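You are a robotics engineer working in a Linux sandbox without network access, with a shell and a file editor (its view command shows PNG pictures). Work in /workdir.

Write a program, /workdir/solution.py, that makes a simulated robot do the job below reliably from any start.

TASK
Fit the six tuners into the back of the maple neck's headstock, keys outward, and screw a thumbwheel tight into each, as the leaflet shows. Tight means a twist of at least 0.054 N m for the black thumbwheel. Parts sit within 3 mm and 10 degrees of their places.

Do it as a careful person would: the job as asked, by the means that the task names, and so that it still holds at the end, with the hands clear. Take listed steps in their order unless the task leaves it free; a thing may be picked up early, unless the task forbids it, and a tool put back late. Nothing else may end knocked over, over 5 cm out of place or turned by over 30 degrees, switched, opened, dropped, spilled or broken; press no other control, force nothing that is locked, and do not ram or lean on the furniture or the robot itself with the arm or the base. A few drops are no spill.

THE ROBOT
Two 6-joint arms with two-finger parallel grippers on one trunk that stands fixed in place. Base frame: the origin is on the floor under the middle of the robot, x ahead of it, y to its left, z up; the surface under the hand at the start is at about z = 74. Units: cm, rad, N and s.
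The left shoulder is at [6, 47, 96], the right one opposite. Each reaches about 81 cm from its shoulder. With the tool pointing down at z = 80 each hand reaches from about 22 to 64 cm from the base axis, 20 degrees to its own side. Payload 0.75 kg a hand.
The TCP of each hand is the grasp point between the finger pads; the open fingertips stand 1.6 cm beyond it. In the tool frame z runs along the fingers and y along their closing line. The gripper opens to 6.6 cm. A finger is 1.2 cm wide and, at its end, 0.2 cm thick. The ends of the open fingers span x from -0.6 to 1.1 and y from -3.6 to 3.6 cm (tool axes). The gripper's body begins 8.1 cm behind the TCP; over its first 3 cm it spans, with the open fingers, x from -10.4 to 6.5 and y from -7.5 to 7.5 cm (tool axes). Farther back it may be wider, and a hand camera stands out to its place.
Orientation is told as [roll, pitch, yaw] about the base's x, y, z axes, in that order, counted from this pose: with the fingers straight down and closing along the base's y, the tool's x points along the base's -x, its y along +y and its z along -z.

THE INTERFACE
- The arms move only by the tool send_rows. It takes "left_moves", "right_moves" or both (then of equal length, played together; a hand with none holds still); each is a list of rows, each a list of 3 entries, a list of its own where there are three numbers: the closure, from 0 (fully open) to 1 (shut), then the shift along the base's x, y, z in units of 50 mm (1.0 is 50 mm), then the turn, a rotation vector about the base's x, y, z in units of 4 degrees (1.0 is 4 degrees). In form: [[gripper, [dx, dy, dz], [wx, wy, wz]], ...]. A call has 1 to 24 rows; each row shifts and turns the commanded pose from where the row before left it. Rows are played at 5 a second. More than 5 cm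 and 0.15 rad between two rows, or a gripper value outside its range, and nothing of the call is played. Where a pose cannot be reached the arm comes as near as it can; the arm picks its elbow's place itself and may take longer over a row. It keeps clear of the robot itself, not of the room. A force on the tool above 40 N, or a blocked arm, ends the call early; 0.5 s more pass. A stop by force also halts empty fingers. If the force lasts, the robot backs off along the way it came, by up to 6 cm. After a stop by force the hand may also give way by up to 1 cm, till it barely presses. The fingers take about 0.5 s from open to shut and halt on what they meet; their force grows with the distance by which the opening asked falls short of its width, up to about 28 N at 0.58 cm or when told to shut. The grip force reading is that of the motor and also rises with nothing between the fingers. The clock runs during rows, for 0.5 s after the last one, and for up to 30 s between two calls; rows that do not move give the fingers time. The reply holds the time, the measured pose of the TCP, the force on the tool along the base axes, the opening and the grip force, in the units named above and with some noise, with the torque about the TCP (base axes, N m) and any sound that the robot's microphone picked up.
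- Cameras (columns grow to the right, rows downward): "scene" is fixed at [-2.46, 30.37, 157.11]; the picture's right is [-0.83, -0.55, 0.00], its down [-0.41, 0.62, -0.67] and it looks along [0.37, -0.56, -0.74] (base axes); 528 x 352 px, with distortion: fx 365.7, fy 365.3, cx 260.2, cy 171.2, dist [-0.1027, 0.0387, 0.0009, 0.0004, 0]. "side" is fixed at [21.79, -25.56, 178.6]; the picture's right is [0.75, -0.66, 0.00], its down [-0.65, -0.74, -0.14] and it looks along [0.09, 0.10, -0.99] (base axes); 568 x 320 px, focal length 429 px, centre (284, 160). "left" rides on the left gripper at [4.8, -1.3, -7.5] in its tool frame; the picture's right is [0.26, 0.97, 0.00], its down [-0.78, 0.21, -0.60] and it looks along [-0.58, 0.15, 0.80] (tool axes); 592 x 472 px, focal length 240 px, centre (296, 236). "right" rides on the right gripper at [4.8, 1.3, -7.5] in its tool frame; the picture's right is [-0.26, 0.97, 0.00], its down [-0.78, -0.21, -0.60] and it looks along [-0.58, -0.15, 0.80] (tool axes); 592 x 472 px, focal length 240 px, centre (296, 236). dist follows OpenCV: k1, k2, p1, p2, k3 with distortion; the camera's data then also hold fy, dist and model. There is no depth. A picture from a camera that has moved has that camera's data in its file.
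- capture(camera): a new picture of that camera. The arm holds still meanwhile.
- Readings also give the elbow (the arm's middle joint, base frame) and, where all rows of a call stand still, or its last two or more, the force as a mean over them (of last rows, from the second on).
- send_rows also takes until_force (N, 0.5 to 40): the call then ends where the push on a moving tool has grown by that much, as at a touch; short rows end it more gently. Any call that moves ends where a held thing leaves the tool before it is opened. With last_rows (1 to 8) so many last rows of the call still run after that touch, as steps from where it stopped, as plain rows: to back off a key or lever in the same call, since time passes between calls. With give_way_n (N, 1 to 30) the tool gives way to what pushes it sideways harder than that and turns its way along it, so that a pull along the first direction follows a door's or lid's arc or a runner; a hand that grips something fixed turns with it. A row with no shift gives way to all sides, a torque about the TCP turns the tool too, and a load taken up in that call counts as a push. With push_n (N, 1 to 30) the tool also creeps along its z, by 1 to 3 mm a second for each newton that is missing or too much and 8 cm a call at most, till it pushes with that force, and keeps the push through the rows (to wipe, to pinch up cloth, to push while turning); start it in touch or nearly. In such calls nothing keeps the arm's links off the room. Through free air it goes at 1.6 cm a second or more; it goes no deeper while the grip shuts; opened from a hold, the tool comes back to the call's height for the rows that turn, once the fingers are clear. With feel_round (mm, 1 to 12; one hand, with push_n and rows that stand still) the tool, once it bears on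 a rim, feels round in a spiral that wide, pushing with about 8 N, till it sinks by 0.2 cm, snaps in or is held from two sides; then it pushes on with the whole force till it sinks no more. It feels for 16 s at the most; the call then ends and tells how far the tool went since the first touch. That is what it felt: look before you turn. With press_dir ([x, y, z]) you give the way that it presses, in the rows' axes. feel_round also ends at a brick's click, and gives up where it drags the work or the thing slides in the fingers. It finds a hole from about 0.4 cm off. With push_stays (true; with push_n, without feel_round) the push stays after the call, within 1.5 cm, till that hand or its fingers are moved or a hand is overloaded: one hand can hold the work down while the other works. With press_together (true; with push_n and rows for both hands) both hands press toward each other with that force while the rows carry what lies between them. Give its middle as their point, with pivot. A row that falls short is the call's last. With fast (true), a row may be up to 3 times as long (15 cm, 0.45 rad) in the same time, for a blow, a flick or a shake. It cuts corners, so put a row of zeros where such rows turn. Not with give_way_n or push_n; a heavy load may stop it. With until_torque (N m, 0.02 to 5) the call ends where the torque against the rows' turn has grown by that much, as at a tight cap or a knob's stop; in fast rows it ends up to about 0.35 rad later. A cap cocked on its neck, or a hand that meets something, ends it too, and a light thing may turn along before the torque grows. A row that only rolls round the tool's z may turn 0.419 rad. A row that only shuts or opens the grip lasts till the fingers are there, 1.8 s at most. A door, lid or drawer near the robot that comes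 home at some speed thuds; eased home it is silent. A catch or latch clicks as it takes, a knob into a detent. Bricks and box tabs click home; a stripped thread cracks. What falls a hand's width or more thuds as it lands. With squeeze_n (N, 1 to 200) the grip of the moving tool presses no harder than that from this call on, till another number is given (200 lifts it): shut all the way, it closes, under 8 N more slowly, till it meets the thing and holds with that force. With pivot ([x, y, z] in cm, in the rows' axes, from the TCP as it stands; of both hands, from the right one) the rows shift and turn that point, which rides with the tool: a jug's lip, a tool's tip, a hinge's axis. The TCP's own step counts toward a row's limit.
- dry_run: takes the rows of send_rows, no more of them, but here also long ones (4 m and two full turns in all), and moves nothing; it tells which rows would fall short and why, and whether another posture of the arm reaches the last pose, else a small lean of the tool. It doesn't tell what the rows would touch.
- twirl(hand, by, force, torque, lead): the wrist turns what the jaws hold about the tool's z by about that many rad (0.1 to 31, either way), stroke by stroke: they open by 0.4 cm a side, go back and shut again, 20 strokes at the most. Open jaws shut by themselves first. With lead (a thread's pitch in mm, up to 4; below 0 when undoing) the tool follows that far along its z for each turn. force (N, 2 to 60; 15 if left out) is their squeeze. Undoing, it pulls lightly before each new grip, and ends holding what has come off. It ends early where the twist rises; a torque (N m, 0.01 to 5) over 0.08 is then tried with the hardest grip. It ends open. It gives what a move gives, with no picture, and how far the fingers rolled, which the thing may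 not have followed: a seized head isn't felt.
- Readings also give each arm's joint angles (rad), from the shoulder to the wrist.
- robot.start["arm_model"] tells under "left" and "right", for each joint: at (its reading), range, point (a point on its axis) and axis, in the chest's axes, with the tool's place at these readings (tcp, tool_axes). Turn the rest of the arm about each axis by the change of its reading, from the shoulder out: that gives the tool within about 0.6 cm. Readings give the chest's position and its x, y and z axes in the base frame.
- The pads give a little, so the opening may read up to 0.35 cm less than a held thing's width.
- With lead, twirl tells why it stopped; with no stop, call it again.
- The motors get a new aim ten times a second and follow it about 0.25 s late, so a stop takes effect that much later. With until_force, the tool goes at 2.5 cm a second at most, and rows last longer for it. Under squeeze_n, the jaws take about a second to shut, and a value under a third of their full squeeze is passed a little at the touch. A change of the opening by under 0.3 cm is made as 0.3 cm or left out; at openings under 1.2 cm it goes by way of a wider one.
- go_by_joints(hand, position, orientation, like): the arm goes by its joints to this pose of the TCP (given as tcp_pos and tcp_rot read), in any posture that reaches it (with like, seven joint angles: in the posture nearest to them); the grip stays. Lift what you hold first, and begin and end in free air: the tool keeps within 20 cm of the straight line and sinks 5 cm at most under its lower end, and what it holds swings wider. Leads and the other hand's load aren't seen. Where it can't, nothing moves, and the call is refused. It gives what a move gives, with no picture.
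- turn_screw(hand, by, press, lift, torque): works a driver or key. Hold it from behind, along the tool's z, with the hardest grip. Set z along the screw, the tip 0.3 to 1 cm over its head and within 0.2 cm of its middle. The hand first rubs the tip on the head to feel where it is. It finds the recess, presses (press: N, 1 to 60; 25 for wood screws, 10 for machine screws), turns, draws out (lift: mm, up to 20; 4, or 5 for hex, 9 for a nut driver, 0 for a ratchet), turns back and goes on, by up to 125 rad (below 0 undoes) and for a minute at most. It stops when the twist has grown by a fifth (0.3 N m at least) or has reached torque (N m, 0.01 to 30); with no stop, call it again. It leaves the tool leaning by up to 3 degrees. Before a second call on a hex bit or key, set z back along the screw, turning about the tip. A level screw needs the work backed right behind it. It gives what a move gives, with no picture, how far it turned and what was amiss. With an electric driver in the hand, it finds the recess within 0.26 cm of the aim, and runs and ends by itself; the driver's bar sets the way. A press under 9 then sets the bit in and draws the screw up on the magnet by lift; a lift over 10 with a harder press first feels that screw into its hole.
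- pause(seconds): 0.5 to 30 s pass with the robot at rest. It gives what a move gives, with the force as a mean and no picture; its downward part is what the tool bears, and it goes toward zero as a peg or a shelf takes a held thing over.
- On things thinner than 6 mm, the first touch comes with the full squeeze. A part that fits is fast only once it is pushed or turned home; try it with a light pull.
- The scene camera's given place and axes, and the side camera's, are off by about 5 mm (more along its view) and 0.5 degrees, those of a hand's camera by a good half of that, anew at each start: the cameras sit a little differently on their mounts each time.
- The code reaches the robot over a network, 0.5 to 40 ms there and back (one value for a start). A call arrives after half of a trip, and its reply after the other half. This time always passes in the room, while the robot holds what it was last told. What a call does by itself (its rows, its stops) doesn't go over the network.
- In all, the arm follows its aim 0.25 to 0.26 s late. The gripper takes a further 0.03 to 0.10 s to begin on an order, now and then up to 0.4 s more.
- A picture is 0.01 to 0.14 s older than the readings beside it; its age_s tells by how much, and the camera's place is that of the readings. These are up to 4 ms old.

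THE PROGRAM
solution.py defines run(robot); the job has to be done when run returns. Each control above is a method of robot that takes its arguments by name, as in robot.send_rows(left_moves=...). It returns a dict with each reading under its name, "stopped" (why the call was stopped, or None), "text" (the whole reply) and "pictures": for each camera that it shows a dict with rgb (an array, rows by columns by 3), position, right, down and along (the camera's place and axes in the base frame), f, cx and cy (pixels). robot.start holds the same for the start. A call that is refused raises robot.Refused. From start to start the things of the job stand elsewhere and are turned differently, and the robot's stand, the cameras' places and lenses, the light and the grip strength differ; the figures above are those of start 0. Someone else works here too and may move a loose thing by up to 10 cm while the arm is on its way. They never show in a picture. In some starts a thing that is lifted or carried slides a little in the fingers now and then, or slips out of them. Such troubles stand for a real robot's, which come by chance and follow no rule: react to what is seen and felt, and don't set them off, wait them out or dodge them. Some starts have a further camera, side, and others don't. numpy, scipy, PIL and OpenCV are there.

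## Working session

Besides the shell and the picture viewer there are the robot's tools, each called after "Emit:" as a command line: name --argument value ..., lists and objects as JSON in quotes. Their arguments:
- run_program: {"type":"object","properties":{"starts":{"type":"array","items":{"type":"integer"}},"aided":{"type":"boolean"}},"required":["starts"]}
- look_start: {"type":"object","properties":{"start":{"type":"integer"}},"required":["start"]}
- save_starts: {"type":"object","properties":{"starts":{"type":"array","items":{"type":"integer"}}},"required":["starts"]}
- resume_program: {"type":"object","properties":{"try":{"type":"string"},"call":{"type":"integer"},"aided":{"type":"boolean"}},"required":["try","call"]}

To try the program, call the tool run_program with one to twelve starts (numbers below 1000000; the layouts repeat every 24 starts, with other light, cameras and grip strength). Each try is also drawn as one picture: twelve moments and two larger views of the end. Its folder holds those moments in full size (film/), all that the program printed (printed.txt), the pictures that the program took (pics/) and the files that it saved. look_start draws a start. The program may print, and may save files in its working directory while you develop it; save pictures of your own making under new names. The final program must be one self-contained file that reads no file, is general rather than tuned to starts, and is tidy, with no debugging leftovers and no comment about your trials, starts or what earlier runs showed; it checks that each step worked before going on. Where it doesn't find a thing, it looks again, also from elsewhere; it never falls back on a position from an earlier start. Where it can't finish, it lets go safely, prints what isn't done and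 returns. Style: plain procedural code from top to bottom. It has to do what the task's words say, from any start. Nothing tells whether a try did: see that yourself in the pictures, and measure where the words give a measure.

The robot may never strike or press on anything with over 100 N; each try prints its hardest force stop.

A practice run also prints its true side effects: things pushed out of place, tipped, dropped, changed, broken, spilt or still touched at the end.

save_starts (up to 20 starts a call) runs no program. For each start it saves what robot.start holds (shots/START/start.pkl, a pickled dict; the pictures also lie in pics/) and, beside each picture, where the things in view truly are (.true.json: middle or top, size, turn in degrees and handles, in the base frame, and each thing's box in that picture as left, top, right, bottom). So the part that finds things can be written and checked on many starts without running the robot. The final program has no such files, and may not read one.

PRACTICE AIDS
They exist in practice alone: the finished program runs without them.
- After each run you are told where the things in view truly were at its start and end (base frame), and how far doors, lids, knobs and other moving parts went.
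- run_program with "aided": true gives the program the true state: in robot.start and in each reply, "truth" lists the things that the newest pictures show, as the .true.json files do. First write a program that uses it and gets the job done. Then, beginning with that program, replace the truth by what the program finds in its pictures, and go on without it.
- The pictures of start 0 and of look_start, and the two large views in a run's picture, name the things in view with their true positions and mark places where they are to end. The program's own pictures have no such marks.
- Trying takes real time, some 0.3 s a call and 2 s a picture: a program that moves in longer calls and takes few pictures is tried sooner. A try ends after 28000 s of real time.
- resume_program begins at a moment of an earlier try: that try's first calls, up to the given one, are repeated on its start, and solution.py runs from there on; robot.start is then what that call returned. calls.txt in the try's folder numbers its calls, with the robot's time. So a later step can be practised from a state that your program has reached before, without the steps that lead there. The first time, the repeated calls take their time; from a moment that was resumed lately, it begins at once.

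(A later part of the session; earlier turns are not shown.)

```bash
cd /workdir; cat src/e_find.py; cat src/f_plan.py
```

```text
# ---------------------------------------------------------------- finding parts in pictures

EYES = Rotation.random(400, random_state=0).apply(UP)
OUTLINES = {}


def rough_outlines(part):
    """Outlines of 48 points each, as seen from all of the directions in EYES."""
    if (part.kind, part.sunk) not in OUTLINES:
        rings = [np.hstack(outline(shown_pieces(part), 20 * eye, 0.08)) for eye in EYES]
        OUTLINES[part.kind, part.sunk] = np.array(
            [ring[np.linspace(0, len(ring) - 1, 48).astype(int)] for ring in rings])
    return OUTLINES[part.kind, part.sunk]


def sees(view, points):
    near = np.linalg.norm(points - view.position, axis=-1) < 36
    return near & (sample(view.free, project(view, points)) > 0.9)


def edge_patch(view, middle):
    """For 16 directions, where near a place an edge has a calm background beyond it; 10 px a cm."""
    axes = across(middle - view.position)
    grid = np.dstack(np.meshgrid(*2 * [np.arange(-140, 140) / 20 + 0.025]))
    pixels = project(view, middle + grid @ axes[:, :2].T)
    tone = cv2.resize(sample(view.tone, pixels), (140, 140), interpolation=cv2.INTER_AREA)
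    free = sample(view.free, pixels[::2, ::2]) > 0.9
    dx, dy = cv2.Sobel(tone, -1, 1, 0) / 8, cv2.Sobel(tone, -1, 0, 1) / 8
    xx, xy, yy = (dx * dx).sum(2), (dx * dy).sum(2), (dy * dy).sum(2)
    busy = cv2.blur(np.sqrt(xx + yy), (3, 3))
    maps = []
    for angle in np.arange(16) * np.pi / 8:
        c, s = float(np.cos(angle)), float(np.sin(angle))
        square = np.maximum(c * c * xx + 2 * c * s * xy + s * s * yy, 0)
        beyond = cv2.warpAffine(busy, np.array([[1, 0, -3.5 * c], [0, 1, -3.5 * s]]), (140, 140), borderValue=1)
        edge = np.sqrt(square) / (np.sqrt(square) + 0.07 + 1.5 * beyond) * (square / (xx + yy + 1e-9)) ** 4
        edge = cv2.GaussianBlur(cv2.dilate(edge * free, np.ones((3, 3), np.uint8)), (0, 0), 0.8)
        maps.append(np.where(free, edge, 0.25))
    return axes, np.float32(maps)


def search(views, spot, guesses, span):
    """Slide and turn each guess about a spot to where it fits roughly best; the best come first."""
    steps = np.arange(-span, span + 0.01, 0.25)
    shifts = np.array([[x, y, 0] for x in steps for y in steps])
    patches = [(view, *edge_patch(view, spot)) for view in views]
    found = []
    for guess in guesses:
        round_part = guess.kind == "wheel" and abs(guess.rot[2, 2]) > 0.99
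        rots = np.array([about_z(yaw) @ guess.rot for yaw in np.radians(np.arange(1 if round_part else 36) * 10)])
        origins = np.c_[spot[:2] - (rots @ [0, 0, 0.45])[:, :2], np.full(len(rots), guess.point[2])]
        score = 0
        for view, axes, maps in patches:
            rings = rough_outlines(guess)[((view.position - spot) @ rots @ EYES.T).argmax(1)]
            local = (rings[..., :3] @ rots.transpose(0, 2, 1) + origins[:, None] - view.position) @ axes
            normals = rings[..., 3:] @ rots.transpose(0, 2, 1) @ axes
            pixels = local[..., :2] / local[..., 2:] * np.linalg.norm(spot - view.position) * 10 + 69.5
            way = np.round(np.arctan2(normals[..., 1], normals[..., 0]) * 8 / np.pi) % 16
            index = (way * 140 * 140 + pixels.round() @ [1, 140]).astype(np.int32)
            moves = ((shifts @ axes[:, :2] * 10).round() @ [1, 140]).astype(np.int32)
            score = score + maps.take(index[..., None] + moves, mode="clip").mean(1) / len(views)
        k, j = np.unravel_index(score.argmax(), score.shape)
        found.append(new_part(guess.kind, origins[k] + shifts[j], rots[k], guess.sunk, score[k, j]))
    return sorted(found, key=lambda part: -part.score)


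def nearest_edges(view, points, normals, reach):
    """How far along each normal a likely outline lies within reach, how likely it is, and if it shows."""
    slant = np.linalg.norm(project(view, points + 0.01 * normals) - project(view, points), axis=1) / 0.01 + 1e-3
    count = int(reach * np.median(slant) / 0.5) + 2
    steps = np.arange(-count - 4, count + 10) * 0.5 / slant[:, None]
    line = project(view, points[:, None] + steps[..., None] * normals[:, None])
    steep = 2 * np.linalg.norm(ndimage.gaussian_filter1d(sample(view.tone, line), 1, axis=1, order=1), axis=2)
    beyond = np.roll(ndimage.uniform_filter1d(steep, 5, axis=1), -7, axis=1)
    likely = steep / (steep + 0.04 + 1.5 * beyond) * (steep == ndimage.maximum_filter1d(steep, 5, axis=1))
    near = (likely * np.exp(-(steps / (reach + 0.5 / slant[:, None])) ** 2))[:, 4:-9]
    rows, best = np.arange(len(points)), near.argmax(1) + 4
    a, b, c = (steep[rows, best + k] for k in (-1, 0, 1))
    offset = steps[rows, best] + np.clip(0.5 * (a - c) / np.minimum(a - 2 * b + c, -1e-6), -1, 1) * 0.5 / slant
    return offset, likely[rows, best], (sample(view.free, line[:, count + 2:count + 9:3]) > 0.9).all(1)


def fit_part(part, views, slack=(0.5, 0.5, 0.2, 0.1, 0.1, 0.2), axes=np.eye(3)):
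    """Move a part till its outline lies on the views' edges.

    Slack is how far it may shift along and turn about the axes. The score is the share
    of the outline that edges bear out, less something for the slack used.
    """
    point, rot, change = part.point, part.rot, np.zeros(6)
    hold = (0.15 / np.array(slack)) ** 2
    for reach in (0.35, 0.25, 0.18, 0.12, 0.1):
        rows, offsets, weights = [], [], []
        for view in views:
            points, normals = outline(shown_pieces(part), (view.position - point) @ rot,
                                      0.1 if part.kind == "wheel" else 0.14)
            points, normals = points @ rot.T, normals @ rot.T
            offset, likely, shows = nearest_edges(view, point + points, normals, reach)
            rows.append(np.c_[normals @ axes, np.cross(points, normals) @ axes][shows])
            offsets.append(offset[shows])
            weights.append(np.clip((likely[shows] - 0.2) / 0.35, 0, 1))
        rows, offsets, weights = np.vstack(rows), np.concatenate(offsets), np.concatenate(weights)
        step = np.zeros(6)
        for _ in range(4):
            weight = weights / (1 + ((offsets - rows @ step) / (0.5 * reach)) ** 2) ** 2
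            step = np.linalg.solve(rows.T * weight @ rows + np.diag(hold), rows.T * weight @ offsets - hold * change)
        point, rot, change = point + axes @ step[:3], turn(axes @ step[3:]) @ rot, change + step
    score = (weights * np.exp(-((offsets - rows @ step) / 0.1) ** 2)).sum() / max(len(weights), 20)
    return new_part(part.kind, point, rot, part.sunk, score - 0.02 * np.linalg.norm(change / slack))


def cornerness(view):
    if view.corners is None:
        gray = view.tone.mean(2)
        dx, dy = cv2.Sobel(gray, -1, 1, 0) / 8, cv2.Sobel(gray, -1, 0, 1) / 8
        a, b, c = (cv2.GaussianBlur(product, (0, 0), 4) for product in (dx * dx, dx * dy, dy * dy))
        view.corners = np.sqrt(np.maximum((a + c) / 2 - np.hypot((a - c) / 2, b), 0))
    return view.corners


def mean_over(views, images, points):
    """The mean of the views' images at points, and the number of views that see each."""
    seen = np.array([sees(view, points) for view in views])
    values = np.array([sample(image, project(view, points)) for view, image in zip(views, images)])
    return (values * seen).sum(0) / np.maximum(seen.sum(0), 1), seen.sum(0)


def busy_spots(views, points):
    """Those of a grid of points at which all views show fine detail, and how much."""
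    mean, count = mean_over(views, [np.log(cornerness(view) + 0.005) for view in views], points)
    detail = ndimage.gaussian_filter(np.exp(mean) * (count > 1), 1.5)
    peaks = (detail == ndimage.maximum_filter(detail, 7)) & (detail > 0.018)
    return list(zip(points[peaks], detail[peaks]))


def woodiness(view):
    """1 where a pixel has the warm colour of wood, -1 where it has the mat's green, else nearly 0."""
    red, green, blue = np.log(view.rgb + 8).transpose(2, 0, 1)
    mat = (green - red > 0.15) & (view.free > 0)
    wood = red - blue > 0.5 + (np.median((red - blue)[mat]) if mat.any() else 0)
    return np.float32(np.where(wood, 1, np.where(mat, -1, -0.3)))


# ---------------------------------------------------------------- the bench

def prism(middle, top, half=(0, 0), yaw=0.0, radius=0.0):
    """An upright obstacle: a rectangle, widened by a radius, up to a height."""
    return np.array([middle[0], middle[1], yaw, half[0], half[1], radius, top])


def beside(prisms, points):
    """The level distances from points (..., 3) to the prisms' sides, as (..., prisms)."""
    x, y, yaw, half_x, half_y, radius, _ = np.float32(prisms).T
    dx, dy = points[..., :1] - x, points[..., 1:2] - y
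    u = np.abs(dx * np.cos(yaw) + dy * np.sin(yaw)) - half_x
    v = np.abs(dy * np.cos(yaw) - dx * np.sin(yaw)) - half_y
    return np.hypot(np.maximum(u, 0), np.maximum(v, 0)) + np.minimum(np.maximum(u, v), 0) - radius


def bench_grid(head, z):
    x, y = np.meshgrid(np.arange(-29.5, 11, 0.25), np.arange(-58, 21, 0.25), indexing="ij")
    return np.dstack([x + head.point[0], y + head.point[1], np.full(x.shape, z)])


def fixed_prisms(head):
    """The table, the headstock, the neck in its cradle, the leaflet, the next bench's tools and the wall."""
    yaw = turn_vector(head.rot)[2]
    return [prism(head.point + head.rot @ [x, y, 0], top, half, yaw) for x, y, top, half in (
        (0, 0, TABLE_Z, (99, 99)), (0, 0.8, FACE_Z, (4.4, 8.8)), (0, -34, FACE_Z + 0.3, (4.5, 26)),
        (34, 0, 105, (20, 60)), (0, 39, FACE_Z + 1.5, (60, 20)), (0, WALL_Y - 20, 200, (99, 20)))]


def match_block(points, votes, half):
    """The place and yaw at which a rectangle matches a grid of votes best."""
    cells = np.dstack(np.meshgrid(*2 * [np.arange(-11, 11.1, 0.25)], indexing="ij"))
    options = []
    for yaw in np.radians(np.arange(0, 180, 2)):
        gap = beside([prism((0, 0), 0, half, yaw)], cells)[..., 0]
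        pattern = np.clip(-gap / 0.2, -1, 1) * np.clip(2 - np.abs(gap) * 1.5, 0.2 * (gap < 0), 1)
        match = cv2.filter2D(np.float32(votes), -1, pattern / np.abs(pattern).sum(), borderType=cv2.BORDER_CONSTANT)
        middle = points.reshape(-1, 3)[match.argmax()]
        options.append((match.max(), prism(middle, middle[2], half, yaw)))
    return max(options, key=lambda option: option[0])


def find_blocks(views, head):
    """The two wooden blocks that the parts came in, as prisms."""
    images, options = [woodiness(view) for view in views], []
    grids = [bench_grid(head, top) for _, top in BLOCKS]
    votes = [mean_over(views, images, points)[0] for points in grids]
    for order in ((0, 1), (1, 0)):
        total, blocks = 0, []
        for k in order:
            free = beside(blocks + fixed_prisms(head)[1:], grids[k]).min(-1) > 0.5
            match, block = match_block(grids[k], votes[k] * free, BLOCKS[k][0])
            total, blocks = total + match, blocks + [block] * int(match > 0.3)
        options.append((total, blocks))
    return max(options, key=lambda option: option[0])[1]


def guesses_on(level, kinds):
    """The ways in which parts can lie on a level, or stand in a hole there."""
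    guesses = [resting(kind, up, level) for kind in kinds for up in RESTS[kind]]
    if level > TABLE_Z:
        guesses += [new_part(kind, [0, 0, level], np.eye(3), sunk=True) for kind in kinds]
    return guesses


def belief(part):
    """A fit's score, weighed: chrome outlines score lower, and wheels mostly stand upright."""
    return part.score + (0.12 if part.kind != "wheel" else 0.04 * (part.rot[2, 2] > 0.95))


def identify(views, spot, guesses, span=1.25):
    """The guess that the views bear out best near a spot."""
    views = sorted((view for view in views if sees(view, spot[None])[0]),
                   key=lambda view: np.linalg.norm(view.position - spot))[:4]
    if len(views) < 2:
        return new_part("wheel", spot, np.eye(3))
    rough = search(views, spot, guesses, span)
    tried = [part for part in rough if part.kind == "wheel"][:5] + [part for part in rough if part.kind != "wheel"][:5]
    return max((fit_part(part, views) for part in tried if part.score > 0.25), key=belief, default=rough[0])


def part_prisms(part):
    prisms = []
    for piece in shown_pieces(part):
        points = part.point + piece @ part.rot.T
        middle, size, angle = cv2.minAreaRect(np.float32(points[:, :2]))
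        radius = min(size) * (0.2 if len(piece) > 100 else 0.45)
        prisms.append(prism(middle, points[:, 2].max(), np.divide(size, 2) - radius, np.radians(angle), radius))
    return prisms


def overlap(part, other):
    middles = np.array([part.point + part.rot @ piece.mean(0) for piece in shown_pieces(part)[:2]])
    return beside(part_prisms(other), middles).min() < 0.35


def find_parts(views, bench):
    """The tuners and thumbwheels, not yet known, that the views show on the mat, the blocks and the headstock."""
    fixed, known, found = fixed_prisms(bench.head), bench.loose + fitted_parts(bench), []
    taken = fixed[2:] + [one for part in known for one in part_prisms(part)]
    for support in fixed[:2] + bench.blocks:
        for spot, detail in busy_spots(views, bench_grid(bench.head, support[-1] + 1)):
            level = level_under(bench, spot, 0.5 if support[-1] > TABLE_Z else 0.2)
            if level == support[-1] and beside([support], spot) < 0.5 and beside(taken, spot).min() > 0.3:
                found.append(identify(views, spot, guesses_on(level, KINDS if detail > 0.05 else ["wheel"])))
    parts = []
    for part in sorted(found, key=belief, reverse=True):
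        if belief(part) > 0.56 and not any(overlap(part, other) for other in parts + known):
            parts.append(part)
    return parts


def level_under(bench, point, margin=0):
    """The top of what a part would rest on there."""
    supports = np.array(fixed_prisms(bench.head)[:2] + bench.blocks)
    return supports[beside(supports, point) < margin, -1].max()


def fitted_parts(bench):
    return [part for part in bench.tuners + bench.wheels if part is not None]


def obstacles(bench, *but):
    parts = [part for part in bench.loose + fitted_parts(bench) if not any(part is other for other in but)]
    return np.array(fixed_prisms(bench.head) + bench.blocks + [one for part in parts for one in part_prisms(part)])


# ---------------------------------------------------------------- choosing grips

def wheel_grips():
    """Ways to hold a thumbwheel, as (middle of the fingertips, approach, closing line, width, cost)."""
    options = [([0.33, 0, 0.47], [-1, 0, 0], [0, 0, 1], 0.66, 2)]
    for degrees in range(0, 181, 5):
        s, c = np.sin(np.radians(degrees)), np.cos(np.radians(degrees))
        height = min(0.47 - 0.55 * c + 0.2 * s * c, 0.62 - 0.47 * s if degrees > 100 else 1)
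        options.append(([-0.45 * s, 0, height], [-s, 0, -c], [0, 1, 0], 1.8, 0))
    return options


def tuner_grips():
    """The same for a tuner: by the box's face or corner, end to end, by the drum, key, bushing or post."""
    options = []

    def add(skew, tips, approach, closing, width, cost):
        rot = about_z(-np.radians(skew))
        options.append((rot @ tips, rot @ approach, rot @ closing, width, cost))

    for degrees in range(-135, 136, 5):
        s, c = np.sin(np.radians(degrees)), np.cos(np.radians(degrees))
        height = 0.18 + 0.47 * abs(s) + 0.4 * max(-c, 0)
        if -65 <= degrees <= 60:
            add(0, [-0.19, 0.15 - 0.6 * s, height], [0, -s, -c], [1, 0, 0], 2.24, 0)
        for skew in (-25, -35) if -65 <= degrees <= -30 else ():
            add(skew, [-0.26, -0.3 * s, height], [0, -s, -c], [1, 0, 0], 2.38, 2.5)
        add(0, [-0.3 - 0.55 * s, 1.48, height], [-s, 0, -c], [0, 1, 0], 4.8, 1.5)
        for skew, depth in ((-8, 0.3), (0, 0.42), (10, 0.45), (20, 0.42), (27, 0.33)) if degrees >= 20 else ():
            add(skew, [0.47 * abs(c) - depth, 0, height], [-s, 0, -c], [0, 1, 0], 1.85, 5.5 - 10 * depth)
        if abs(degrees) <= 120 and degrees % 10 == 0:
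            add(0, [-0.93 - 0.4 * s, 3.1 - 0.4 * c, 0.48], [-s, -c, 0], [0, 0, 1], 0.68, 0.7)
        for skew in range(-33, 30, 12) if degrees >= 80 and degrees % 10 == 0 else ():
            add(skew, [-0.4 * s, 0, -1.75 - 0.4 * c], [-s, 0, -c], [0, 1, 0], 0.5, 2)
            add(skew + 180, [-0.4 * s, 0, -1.85 - 0.4 * c], [-s, 0, -c], [0, 1, 0], 0.5, 2)
            if degrees >= 90:
                add(skew, [-0.4 * s, 0, -0.9 - 0.6 * c], [-s, 0, -c], [0, 1, 0], 0.92, 2.5)
    return options


def all_grips(kind):
    """The hand's poses in a part's frame, with the camera on either side."""
    mirror = np.array([1, -1 if kind == "bass" else 1, 1])
    grips = []
    for tips, approach, closing, width, cost in wheel_grips() if kind == "wheel" else tuner_grips():
        z = mirror * approach
        for y in (mirror * closing, -mirror * closing):
            grips.append(SimpleNamespace(point=mirror * tips - 0.4 * z, rot=np.transpose([np.cross(y, z), y, z]),
                                         width=width, cost=cost))
    return grips


GRIPS = {kind: all_grips(kind) for kind in KINDS}


def hand_at(part, hold):
    return part.point + part.rot @ hold.point, part.rot @ hold.rot


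def pose_costs(arm, prisms, points, rots, openings):
    """How awkward each pose of the hand is: by lean, reach and clearance. Infinite where it won't do."""
    costs = np.full(len(points), np.inf)
    lean, askew = np.degrees(np.arccos(np.clip(-rots[:, 2, 2], -1, 1))), np.abs(rots[:, 2, 1])
    tried = np.nonzero((lean < MOST_LEAN) & (askew < 0.6))[0]
    if len(tried):
        spare = np.minimum(*(room(arm, points[tried] + rise * UP, rots[tried]) for rise in (0, 6)))
        wrist = inverse(arm, points[tried], rots[tried])[0][:, [3, 5]]
        costs[tried] = np.where(spare > 0, 4 * np.exp(-np.abs(spare) / 1.2) + 0.15 * (wrist ** 2).sum(1), np.inf)
    costs += (lean / 60) ** 2 + 0.1 * np.maximum(lean - 55, 0) + 20 * np.maximum(askew - 0.4, 0)
    costs += 2 * np.maximum(rots[:, 2, 0], 0)
    tried = np.nonzero(np.isfinite(costs))[0]
    padding = np.float32(0.1 + 0.035 * np.linalg.norm(HAND_POINTS, axis=1))
    for first in range(0, len(tried), 200):
        some = tried[first:first + 200]
        hand = HAND_POINTS + (openings[some, None] / 2 * HAND_SIDES)[..., None] * [0, 1, 0]
        hand = np.float32(points[some, None] + hand @ rots[some].transpose(0, 2, 1))
        near = prisms[beside(prisms, points[some]).min(0) < 18]
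        above = hand[..., 2:] - np.float32(near[:, -1])
        aside = beside(near, hand)
        gaps = np.hypot(np.maximum(aside, 0), np.maximum(above, 0)) + np.minimum(np.maximum(aside, above), 0)
        gaps = (gaps - padding[:, None]).min(1)
        costs[some] += np.where(gaps.min(1) > -0.35, 1.5 * np.exp(-np.maximum(gaps, -1) / 0.3).sum(1), np.inf)
        costs[some] += 25 * np.maximum(-0.1 - gaps.min(1), 0)
    return costs


def hold_costs(arm, prisms, parts, holds, gap):
    """The costs of the hand at each part (rows) in each grip (columns), open by a gap."""
    rots = np.array([part.rot for part in parts])[:, None]
    points = np.array([part.point for part in parts])[:, None] + (rots @ np.array([hold.point for hold in holds])[..., None])[..., 0]
    rots = rots @ np.array([hold.rot for hold in holds])
    openings = np.tile([hold.width + gap for hold in holds], len(parts))
    return pose_costs(arm, prisms, points.reshape(-1, 3), rots.reshape(-1, 3, 3), openings).reshape(len(parts), -1)


def alike(part):
    """The poses in which a part fills the same room."""
    return [new_part(part.kind, part.point, part.rot @ about_z(angle), part.sunk)
            for angle in np.radians(np.arange(0, 360, 10) if part.kind == "wheel" else [0])]


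def free_spots(bench, prisms):
    """Five roomy places on the mat, not far from the headstock."""
    points = bench_grid(bench.head, TABLE_Z)[24::6, 80:-40:6].reshape(-1, 3)
    points = points[points[:, 0] < bench.head.point[0]]
    worth = np.minimum(beside(prisms[1:], points).min(1), 6) - 0.05 * np.linalg.norm(points - bench.head.point, axis=1)
    spots = []
    for _ in range(5):
        spots.append(points[worth.argmax()])
        worth[np.linalg.norm(points - spots[-1], axis=1) < 5] = -99
    return spots


def stopovers(bench, kind, prisms):
    """Poses on free patches of the mat, where a part can be laid down and taken anew."""
    poses = []
    for spot in free_spots(bench, prisms):
        for up in STOPOVER_RESTS[kind]:
            lying = resting(kind, up, TABLE_Z)
            shape = np.vstack(PIECES[kind]) @ lying.rot.T
            for rot in (about_z(yaw) for yaw in np.radians(np.arange(0, 360, 15))):
                point = lying.point + (spot - rot @ (shape.min(0) + shape.max(0)) / 2) * [1, 1, 0]
                if beside(prisms[1:], point + shape[::9] @ rot.T).min() > 0.8:
                    poses.append(new_part(kind, point, rot @ lying.rot))
    return poses


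def choose(arm, bench, kind, prisms, holds, so_far, goals):
    """The grip and the pose to take a part to next: a goal or, where that is too awkward, a stopover.

    Returns the grip's index and the pose, or None.
    """
    costs = hold_costs(arm, prisms, goals, holds, RELEASE_GAP) + so_far - 2 * np.array([[goal.hole % 3] for goal in goals])
    targets = list(goals)
    stops = stopovers(bench, kind, prisms) if costs.min() > STOPOVER_COST + 4 else []
    if stops:
        finish = hold_costs(arm, prisms, goals, GRIPS[kind], RELEASE_GAP).min(0) + [hold.cost for hold in GRIPS[kind]]
        ending = [hold for hold, cost in zip(GRIPS[kind], finish) if np.isfinite(cost)]
        usable = np.nonzero(np.isfinite(so_far))[0]
        if ending and len(usable):
            retake = (hold_costs(arm, prisms, stops, ending, TAKE_GAP) + finish[np.isfinite(finish)]).min(1)
            more = np.full((len(stops), len(holds)), np.inf)
            more[:, usable] = hold_costs(arm, prisms, stops, [holds[k] for k in usable], RELEASE_GAP)
            costs, targets = np.vstack([costs, more + so_far + retake[:, None] + STOPOVER_COST]), targets + stops
    row, column = np.unravel_index(costs.argmin(), costs.shape)
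    return (column, targets[row], costs.min()) if np.isfinite(costs.min()) else None


def plan_take(arm, bench, part, goals):
    """The part's pose (one of those alike) and the grip in which to take it; None if there is none."""
    prisms, poses, holds = obstacles(bench, part), alike(part), GRIPS[part.kind]
    costs = hold_costs(arm, prisms, poses, holds, TAKE_GAP) + [hold.cost for hold in holds]
    choice = choose(arm, bench, part.kind, prisms, holds, costs.min(0), goals)
    return choice and (poses[costs[:, choice[0]].argmin()], holds[choice[0]], choice[1], choice[2])


def tuner_seat(bench, hole):
    seat = new_part(KINDS[hole // 3], bench.head.point + bench.head.rot @ POST_HOLES[hole],
                    bench.head.rot @ about_z(-np.pi / 2), sunk=True)
    seat.hole = hole
    return seat


def wheel_seats(bench, hole):
    """The poses of a thumbwheel just entered in a tuner."""
    seats = alike(new_part("wheel", [*bench.tuners[hole].point[:2], FACE_Z + WHEEL_ENTERED], np.eye(3), sunk=True))
    for seat in seats:
        seat.hole = hole
    return seats
```

```bash
cd /workdir; cat src/g_look.py; cat src/h_work.py
```

```text
# ---------------------------------------------------------------- looking about

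def find_headstock(arm):
    """Search the bench for the headstock, and calibrate the arm on it. None if it isn't seen."""
    for x, y in [(x, y) for y in (-8, -22, 4, -36) for x in (52, 63, 42)]:
        view = look_at(arm, np.array([x, y, FACE_Z]), 20)
        if arm.mount is arm.given_mount:
            calibrate_mount(arm, [view])
            place_view(arm, view)
        sighting = camera_over_headstock(view)
        if sighting is None:
            continue
        middle = np.r_[(view.position - view.axes @ sighting[1].T @ sighting[0])[:2], FACE_Z]
        views = [view] + [look_at(arm, middle, distance, swing, lean) for swing, lean, distance in CALIBRATION_VIEWS]
        sightings = [(view, sighting) for view, sighting in zip(views, map(camera_over_headstock, views)) if sighting]
        if len(sightings) > 3:
            return calibrate(arm, sightings)
    return None


def survey(arm, bench):
    """Look over the whole mat for the blocks and the loose parts, each time from another side."""
    swing = (0, 25, -25)[bench.surveys % 3]
    bench.surveys += 1
    views = [look_at(arm, np.r_[bench.head.point[:2] + [x, y], TABLE_Z], 27, swing, 8)
             for k, y in enumerate((14, 4, -6, -17, -29, -42)) for x in ((-10, -25), (-25, -10))[k % 2]]
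    bench.blocks, bench.loose = find_blocks(views, bench.head), []
    bench.loose = find_parts(views, bench)


def look_round(arm, target):
    """Close views of a place from three sides, the nearest side first."""
    order = 1 if (arm.point - target) @ about_z(np.radians(bearing(arm, target)))[:, 1] + arm.q[3] < 0 else -1
    return [look_at(arm, target, distance, swing, lean) for swing, lean, distance in CLOSE_VIEWS[::order]]


def inspect(arm, bench, part):
    """Look closely at a loose part and its neighbours. Returns it as now seen, or None if it is gone."""
    spot = middle_of(part)
    views = look_round(arm, spot)
    seen = identify(views, spot, guesses_on(level_under(bench, spot, 0.2), ["wheel"] if part.kind == "wheel" else KINDS[:2]))
    others = [other for other in bench.loose if other is not part]
    for other in others:
        if sum(sees(view, middle_of(other)[None])[0] for view in views) > 1:
            again = fit_part(other, views)
            if belief(again) > 0.75:
                other.point, other.rot = again.point, again.rot
    if belief(seen) < 0.66:
        bench.loose = others
        return None
    seen = fit_part(seen, views)
    bench.loose = [other for other in others if not overlap(other, seen)] + [seen]
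    bench.loose += find_parts(views, bench)
    return seen


def track_neck(bench, views):
    """Follow the neck, which may slide along its cradle, by its holes or by the tuners in it."""
    seats = [tuner_seat(bench, hole) for hole in range(6) if bench.tuners[hole]]

    def refit(slide, some):
        return [fit_part(new_part(seat.kind, seat.point + slide * bench.head.rot[:, 1], seat.rot, True), views)
                for seat in some]

    if seats:
        slide = 0
        if np.median([tuner.score for tuner in refit(0, seats)]) < 0.5:
            slide = max(np.arange(-2, 2.1, 0.4), key=lambda slide: sum(tuner.score for tuner in refit(slide, seats)))
        shifts = [tuner.point - seat.point for tuner, seat in zip(refit(slide, seats), seats) if tuner.score > 0.45]
    else:
        shifts = [view.position - bench.head.rot @ sighting[0] - bench.head.point
                  for view, sighting in zip(views, map(camera_over_headstock, views)) if sighting]
    shift = np.median(shifts, axis=0) * [1, 1, 0] if shifts else np.zeros(3)
    if np.linalg.norm(shift) > 0.12:
        for thing in [bench.head] + fitted_parts(bench):
            thing.point = thing.point + shift


def is_seated(seat, tuner):
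    off, askew = tuner.point - seat.point, np.degrees(turn_vector(tuner.rot @ seat.rot.T))
    return tuner.score > 0.45 and np.linalg.norm(off) < 0.22 and np.linalg.norm(askew[:2]) < 6 and abs(askew[2]) < 8


def wheel_on(tuner, views):
    """The thumbwheel that stands in a tuner, or None."""
    guesses = [new_part("wheel", tuner.point + height * UP, np.eye(3), True) for height in (1.4, 1.7, 2.0)]
    wheel = max((fit_part(guess, views, (0.15, 0.15, 0.3, 0.05, 0.05, 0.05)) for guess in guesses), key=belief)
    off = wheel.point - tuner.point
    return wheel if wheel.score > 0.6 and np.linalg.norm(off[:2]) < 0.25 and 1.2 < off[2] < 2.05 else None


def review(arm, bench, hole):
    """Look closely at a hole of the headstock, and note what is in it and what lies about."""
    views = look_round(arm, bench.head.point + bench.head.rot @ POST_HOLES[hole] * 0.7 + UP)
    track_neck(bench, views)
    seat = tuner_seat(bench, hole)
    tuner = fit_part(seat, views)
    if not is_seated(seat, tuner) or tuner.score < 0.6:
        tuner = max(tuner, identify(views, middle_of(seat), guesses_on(FACE_Z, [seat.kind])), key=belief)
    seated = is_seated(seat, tuner)
    bench.tuners[hole], bench.wheels[hole] = (tuner, wheel_on(tuner, views)) if seated else (None, None)
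    bench.loose = [part for part in bench.loose if not overlap(part, seat)]
    if not seated and belief(tuner) > 0.56 and not any(overlap(tuner, part) for part in fitted_parts(bench)):
        bench.loose.append(tuner)
    bench.loose += find_parts(views, bench)


# ---------------------------------------------------------------- handling parts

def held_part(arm):
    rot = arm.rot @ arm.held.rot.T
    return new_part(arm.held.kind, arm.point - rot @ arm.held.point, rot)


def note_hold(arm, part, point, rot):
    arm.held.point, arm.held.rot = (point - part.point) @ part.rot, part.rot.T @ rot


def check_hold(arm):
    """Look how the part really sits between the fingers. False if it isn't there."""
    view = snap(arm)
    if abs(arm.opening - arm.held.width) > 0.35:
        return False
    part, fits = held_part(arm), []
    for x, z, pivot in [(0, 0, 0)] + [(x, z, pivot) for x in (-0.4, 0, 0.4) for z in (0, 0.4) for pivot in (-0.3, 0, 0.3)]:
        swing = turn(pivot * arm.rot[:, 1])
        guess = new_part(part.kind, arm.point + arm.rot @ [x, 0, z] + swing @ (part.point - arm.point), swing @ part.rot)
        fits.append(fit_part(guess, [view], (0.25, 0.08, 0.25, 0.05, 0.15, 0.08), arm.rot))
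        fits[-1].score -= 0.05 * np.linalg.norm([x, z, pivot])
        if fits[0].score > 0.75:
            break
    best = max(fits, key=lambda fit: fit.score)
    if best.score > 0.4:
        note_hold(arm, best, view.point, view.rot)
    return True


def rise(arm, height):
    """Lift the hand straight up, out of a tight place."""
    point, rot = arm.point, arm.rot
    for step in np.arange(1, height + 0.1):
        nudge(arm, point + step * UP, rot, 2)


def take(arm, bench, part, pose, hold):
    """Pick up a part, standing in a pose, with a grip. False if that didn't work."""
    point, rot = hand_at(pose, hold)
    travel(arm, point + 3 * UP, rot, hold.width + TAKE_GAP)
    if not still_there(pose, snap(arm)):
        return False
    glide(arm, point + 1.3 * UP, rot)
    settle(arm, point + 1.1 * UP, rot, 0.1, 0.4)
    settle(arm, point, rot)
    grip(arm, 0, squeeze_n=SQUEEZE[part.kind])
    if abs(arm.opening - hold.width) > 0.3:
        grip(arm, hold.width + TAKE_GAP)
        rise(arm, 2)
        return False
    slip = (arm.point - point) @ rot * [1, 0, 1]
    arm.held = SimpleNamespace(kind=part.kind, point=hold.point + hold.rot @ slip, rot=hold.rot, width=hold.width)
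    bench.loose = [other for other in bench.loose if other is not part]
    rise(arm, 3 if part.sunk and part.kind != "wheel" else 1)
    return True


def still_there(part, view):
    return fit_part(part, [view], (0.1, 0.1, 0.1, 0.05, 0.05, 0.05)).score > 0.3


def let_go(arm):
    grip(arm, arm.held.width + RELEASE_GAP)
    arm.held = None
    rise(arm, 2)


def heights_over(target):
    """The heights by which a part comes down to its place."""
    return (3.3, 2.9, 2.0, 1.1, 0.5, 0) if target.sunk and target.kind != "wheel" else (1.4, 1.0, 0.3, 0)


def carry(arm, bench, goals):
    """Bring the held part over a goal, or over a stopover. Returns that pose, or None if the part is lost."""
    for tries_left in (3, 2, 1, 0):
        if not check_hold(arm):
            return None
        choice = choose(arm, bench, arm.held.kind, obstacles(bench), [arm.held], np.zeros(1), goals)
        target = choice[1] if choice else free_place(arm, bench)
        point, rot = hand_at(target, arm.held)
        point = point + heights_over(target)[0] * UP
        if np.linalg.norm(point - arm.point) < 1.5 and np.linalg.norm(turn_vector(rot @ arm.rot.T)) < 0.2:
            break
        travel(arm, point, rot)
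        goals = [target] if target.sunk else goals
    return target


def free_place(arm, bench):
    """The held part as it is, on a free patch of the mat."""
    part = held_part(arm)
    lowest = min((np.vstack(PIECES[part.kind]) @ part.rot[2]).min(),
                 arm.point[2] - part.point[2] + (HAND_POINTS @ arm.rot[2]).min() - 0.2)
    places = [new_part(part.kind, spot - lowest * UP, about_z(yaw) @ part.rot)
              for spot in free_spots(bench, obstacles(bench)) for yaw in np.radians(np.arange(0, 360, 30))]
    return max(places, key=lambda place: min(room(arm, *hand_at(place, arm.held)), 3))


def lower(arm, target):
    """Lower the held part into its place. Returns how far above it the part stopped."""
    point, rot = hand_at(target, arm.held)
    heights = heights_over(target)
    settle(arm, point + heights[1] * UP, rot, 0.06, 0.2)
    for height in heights[2:]:
        settle(arm, point + height * UP, rot, 0.12, 0.15, 3)
        if arm.point[2] - point[2] > height + 0.4:
            break
    return arm.point[2] - point[2]


def pick_part(arm, bench, kind, goals):
    """The loose part of a kind to take next: a tuner that lies before one that stands, else the easiest."""
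    plans = [(part, plan_take(arm, bench, part, goals)) for part in bench.loose if part.kind == kind]
    plans = [(plan[3] - 10 * min(belief(part), 0.8) + 10 * (kind != "wheel" and part.sunk), part)
             for part, plan in plans if plan]
    return min(plans, key=lambda plan: plan[0])[1] if plans else None


def bring(arm, bench, kind, goals):
    """Take a loose part of a kind toward one of the goals, and see what has come of it."""
    part = pick_part(arm, bench, kind, goals)
    if part is None:
        return survey(arm, bench)
    part = inspect(arm, bench, part)
    plan = part and part.kind == kind and plan_take(arm, bench, part, goals)
    if not plan or not take(arm, bench, part, *plan[:2]):
        return
    target = carry(arm, bench, goals)
    if target is None:
        arm.held = None
        return survey(arm, bench)
    lower(arm, target)
    left = held_part(arm)
    let_go(arm)
    if target.sunk:
        review(arm, bench, target.hole)
    else:
        left.score = 1
        bench.loose.append(left)


# ---------------------------------------------------------------- screwing

def turning_pose(middle, hold, heading):
    return hand_at(new_part("wheel", middle, about_z(np.radians(heading + 180))), hold)


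def plan_strokes(arm, bench, hole):
    """The grip that gives the longest stroke for the least lean, and the headings that the stroke runs through."""
    middle = tuner_seat(bench, hole).point + WHEEL_HOME * UP
    headings = bearing(arm, middle) + np.arange(90, -91, -5)
    poses = [new_part("wheel", middle, about_z(np.radians(heading + 180))) for heading in headings]
    holds = [hold for hold in GRIPS["wheel"] if hold.rot[0, 0] > 0.5]
    costs = hold_costs(arm, obstacles(bench, bench.tuners[hole], bench.wheels[hole]), poses, holds, STROKE_GAP)
    options = []
    for hold, column in zip(holds, costs.T):
        for first in range(len(headings)):
            for last in range(first + 2, min(first + 27, len(headings))):
                worth = (last - first) / (2 + column[first:last + 1].max()) / (1.3 - hold.rot[0, 2])
                options.append((worth, hold, headings[first:last + 1]))
    worth, hold, headings = max(options, key=lambda option: option[0])
    return (hold, headings) if worth > 0 else None


def stroke(arm, middle, hold, headings):
    """Turn a thumbwheel clockwise once through the headings, pressing a little, and swing back over it.

    False if the fingers didn't get hold of it.
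    """
    point, rot = turning_pose(middle, hold, headings[0])
    if not arm.aim_known or np.linalg.norm(point - arm.point) > 3:
        travel(arm, point + 1.2 * UP, rot, hold.width + STROKE_GAP)
    settle(arm, point + 0.7 * UP, rot, 0.15, 0.5, 3)
    settle(arm, point, rot, 0.1, 0.15, 4)
    grip(arm, 0, squeeze_n=SQUEEZE["wheel"])
    held = abs(arm.opening - hold.width) < 0.15 and abs(arm.point[2] - point[2]) < 0.4
    if held:
        path = [joints_for(arm, *turning_pose(middle - 0.8 * UP, hold, heading)) for heading in headings[1:]]
        held = play(arm, led(arm, path)) and abs(arm.opening - hold.width) < 0.15
    grip(arm, hold.width + STROKE_GAP)
    if held:
        back = [(0.6, headings[-1])] + [(1.2, heading) for heading in np.r_[headings[:0:-2], headings[0]]]
        play(arm, led(arm, [joints_for(arm, *turning_pose(middle + lift * UP, hold, heading)) for lift, heading in back]))
    else:
        rise(arm, 2)
    return held


def turns_left(bench, hole):
    return np.clip((bench.wheels[hole].point[2] - FACE_Z - WHEEL_HOME) / PITCH, 0, 3)


def tighten(arm, bench, hole):
    """Screw a thumbwheel down. From near its stop, go on by a whole turn more, so that the fingers slip on it."""
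    plan = plan_strokes(arm, bench, hole)
    if plan is None:
        return
    hold, headings = plan
    left = turns_left(bench, hole)
    middle = np.r_[bench.tuners[hole].point[:2], FACE_Z + WHEEL_HOME + 0.1]
    count = int(np.ceil((left + (left < 1.5)) * 360 / (headings[0] - headings[-1])))
    done = all(stroke(arm, middle, hold, headings) for _ in range(count))
    review(arm, bench, hole)
    bench.tight[hole] = done and left < 1.5 and bench.wheels[hole] is not None and turns_left(bench, hole) < 1


# ---------------------------------------------------------------- the job

def next_step(arm, bench):
    """Do what comes next in the leaflet's order. False when all is done."""
    empty = [hole for hole in range(6) if bench.tuners[hole] is None]
    if empty:
        kind = KINDS[empty[0] // 3]
        bring(arm, bench, kind, [tuner_seat(bench, hole) for hole in empty if KINDS[hole // 3] == kind])
        return True
    for hole in (2, 1, 0, 5, 4, 3):
        if bench.wheels[hole] is None:
            bench.tight[hole] = False
            bring(arm, bench, "wheel", wheel_seats(bench, hole))
            return True
        if not bench.tight[hole]:
            tighten(arm, bench, hole)
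            return True
    return False
```

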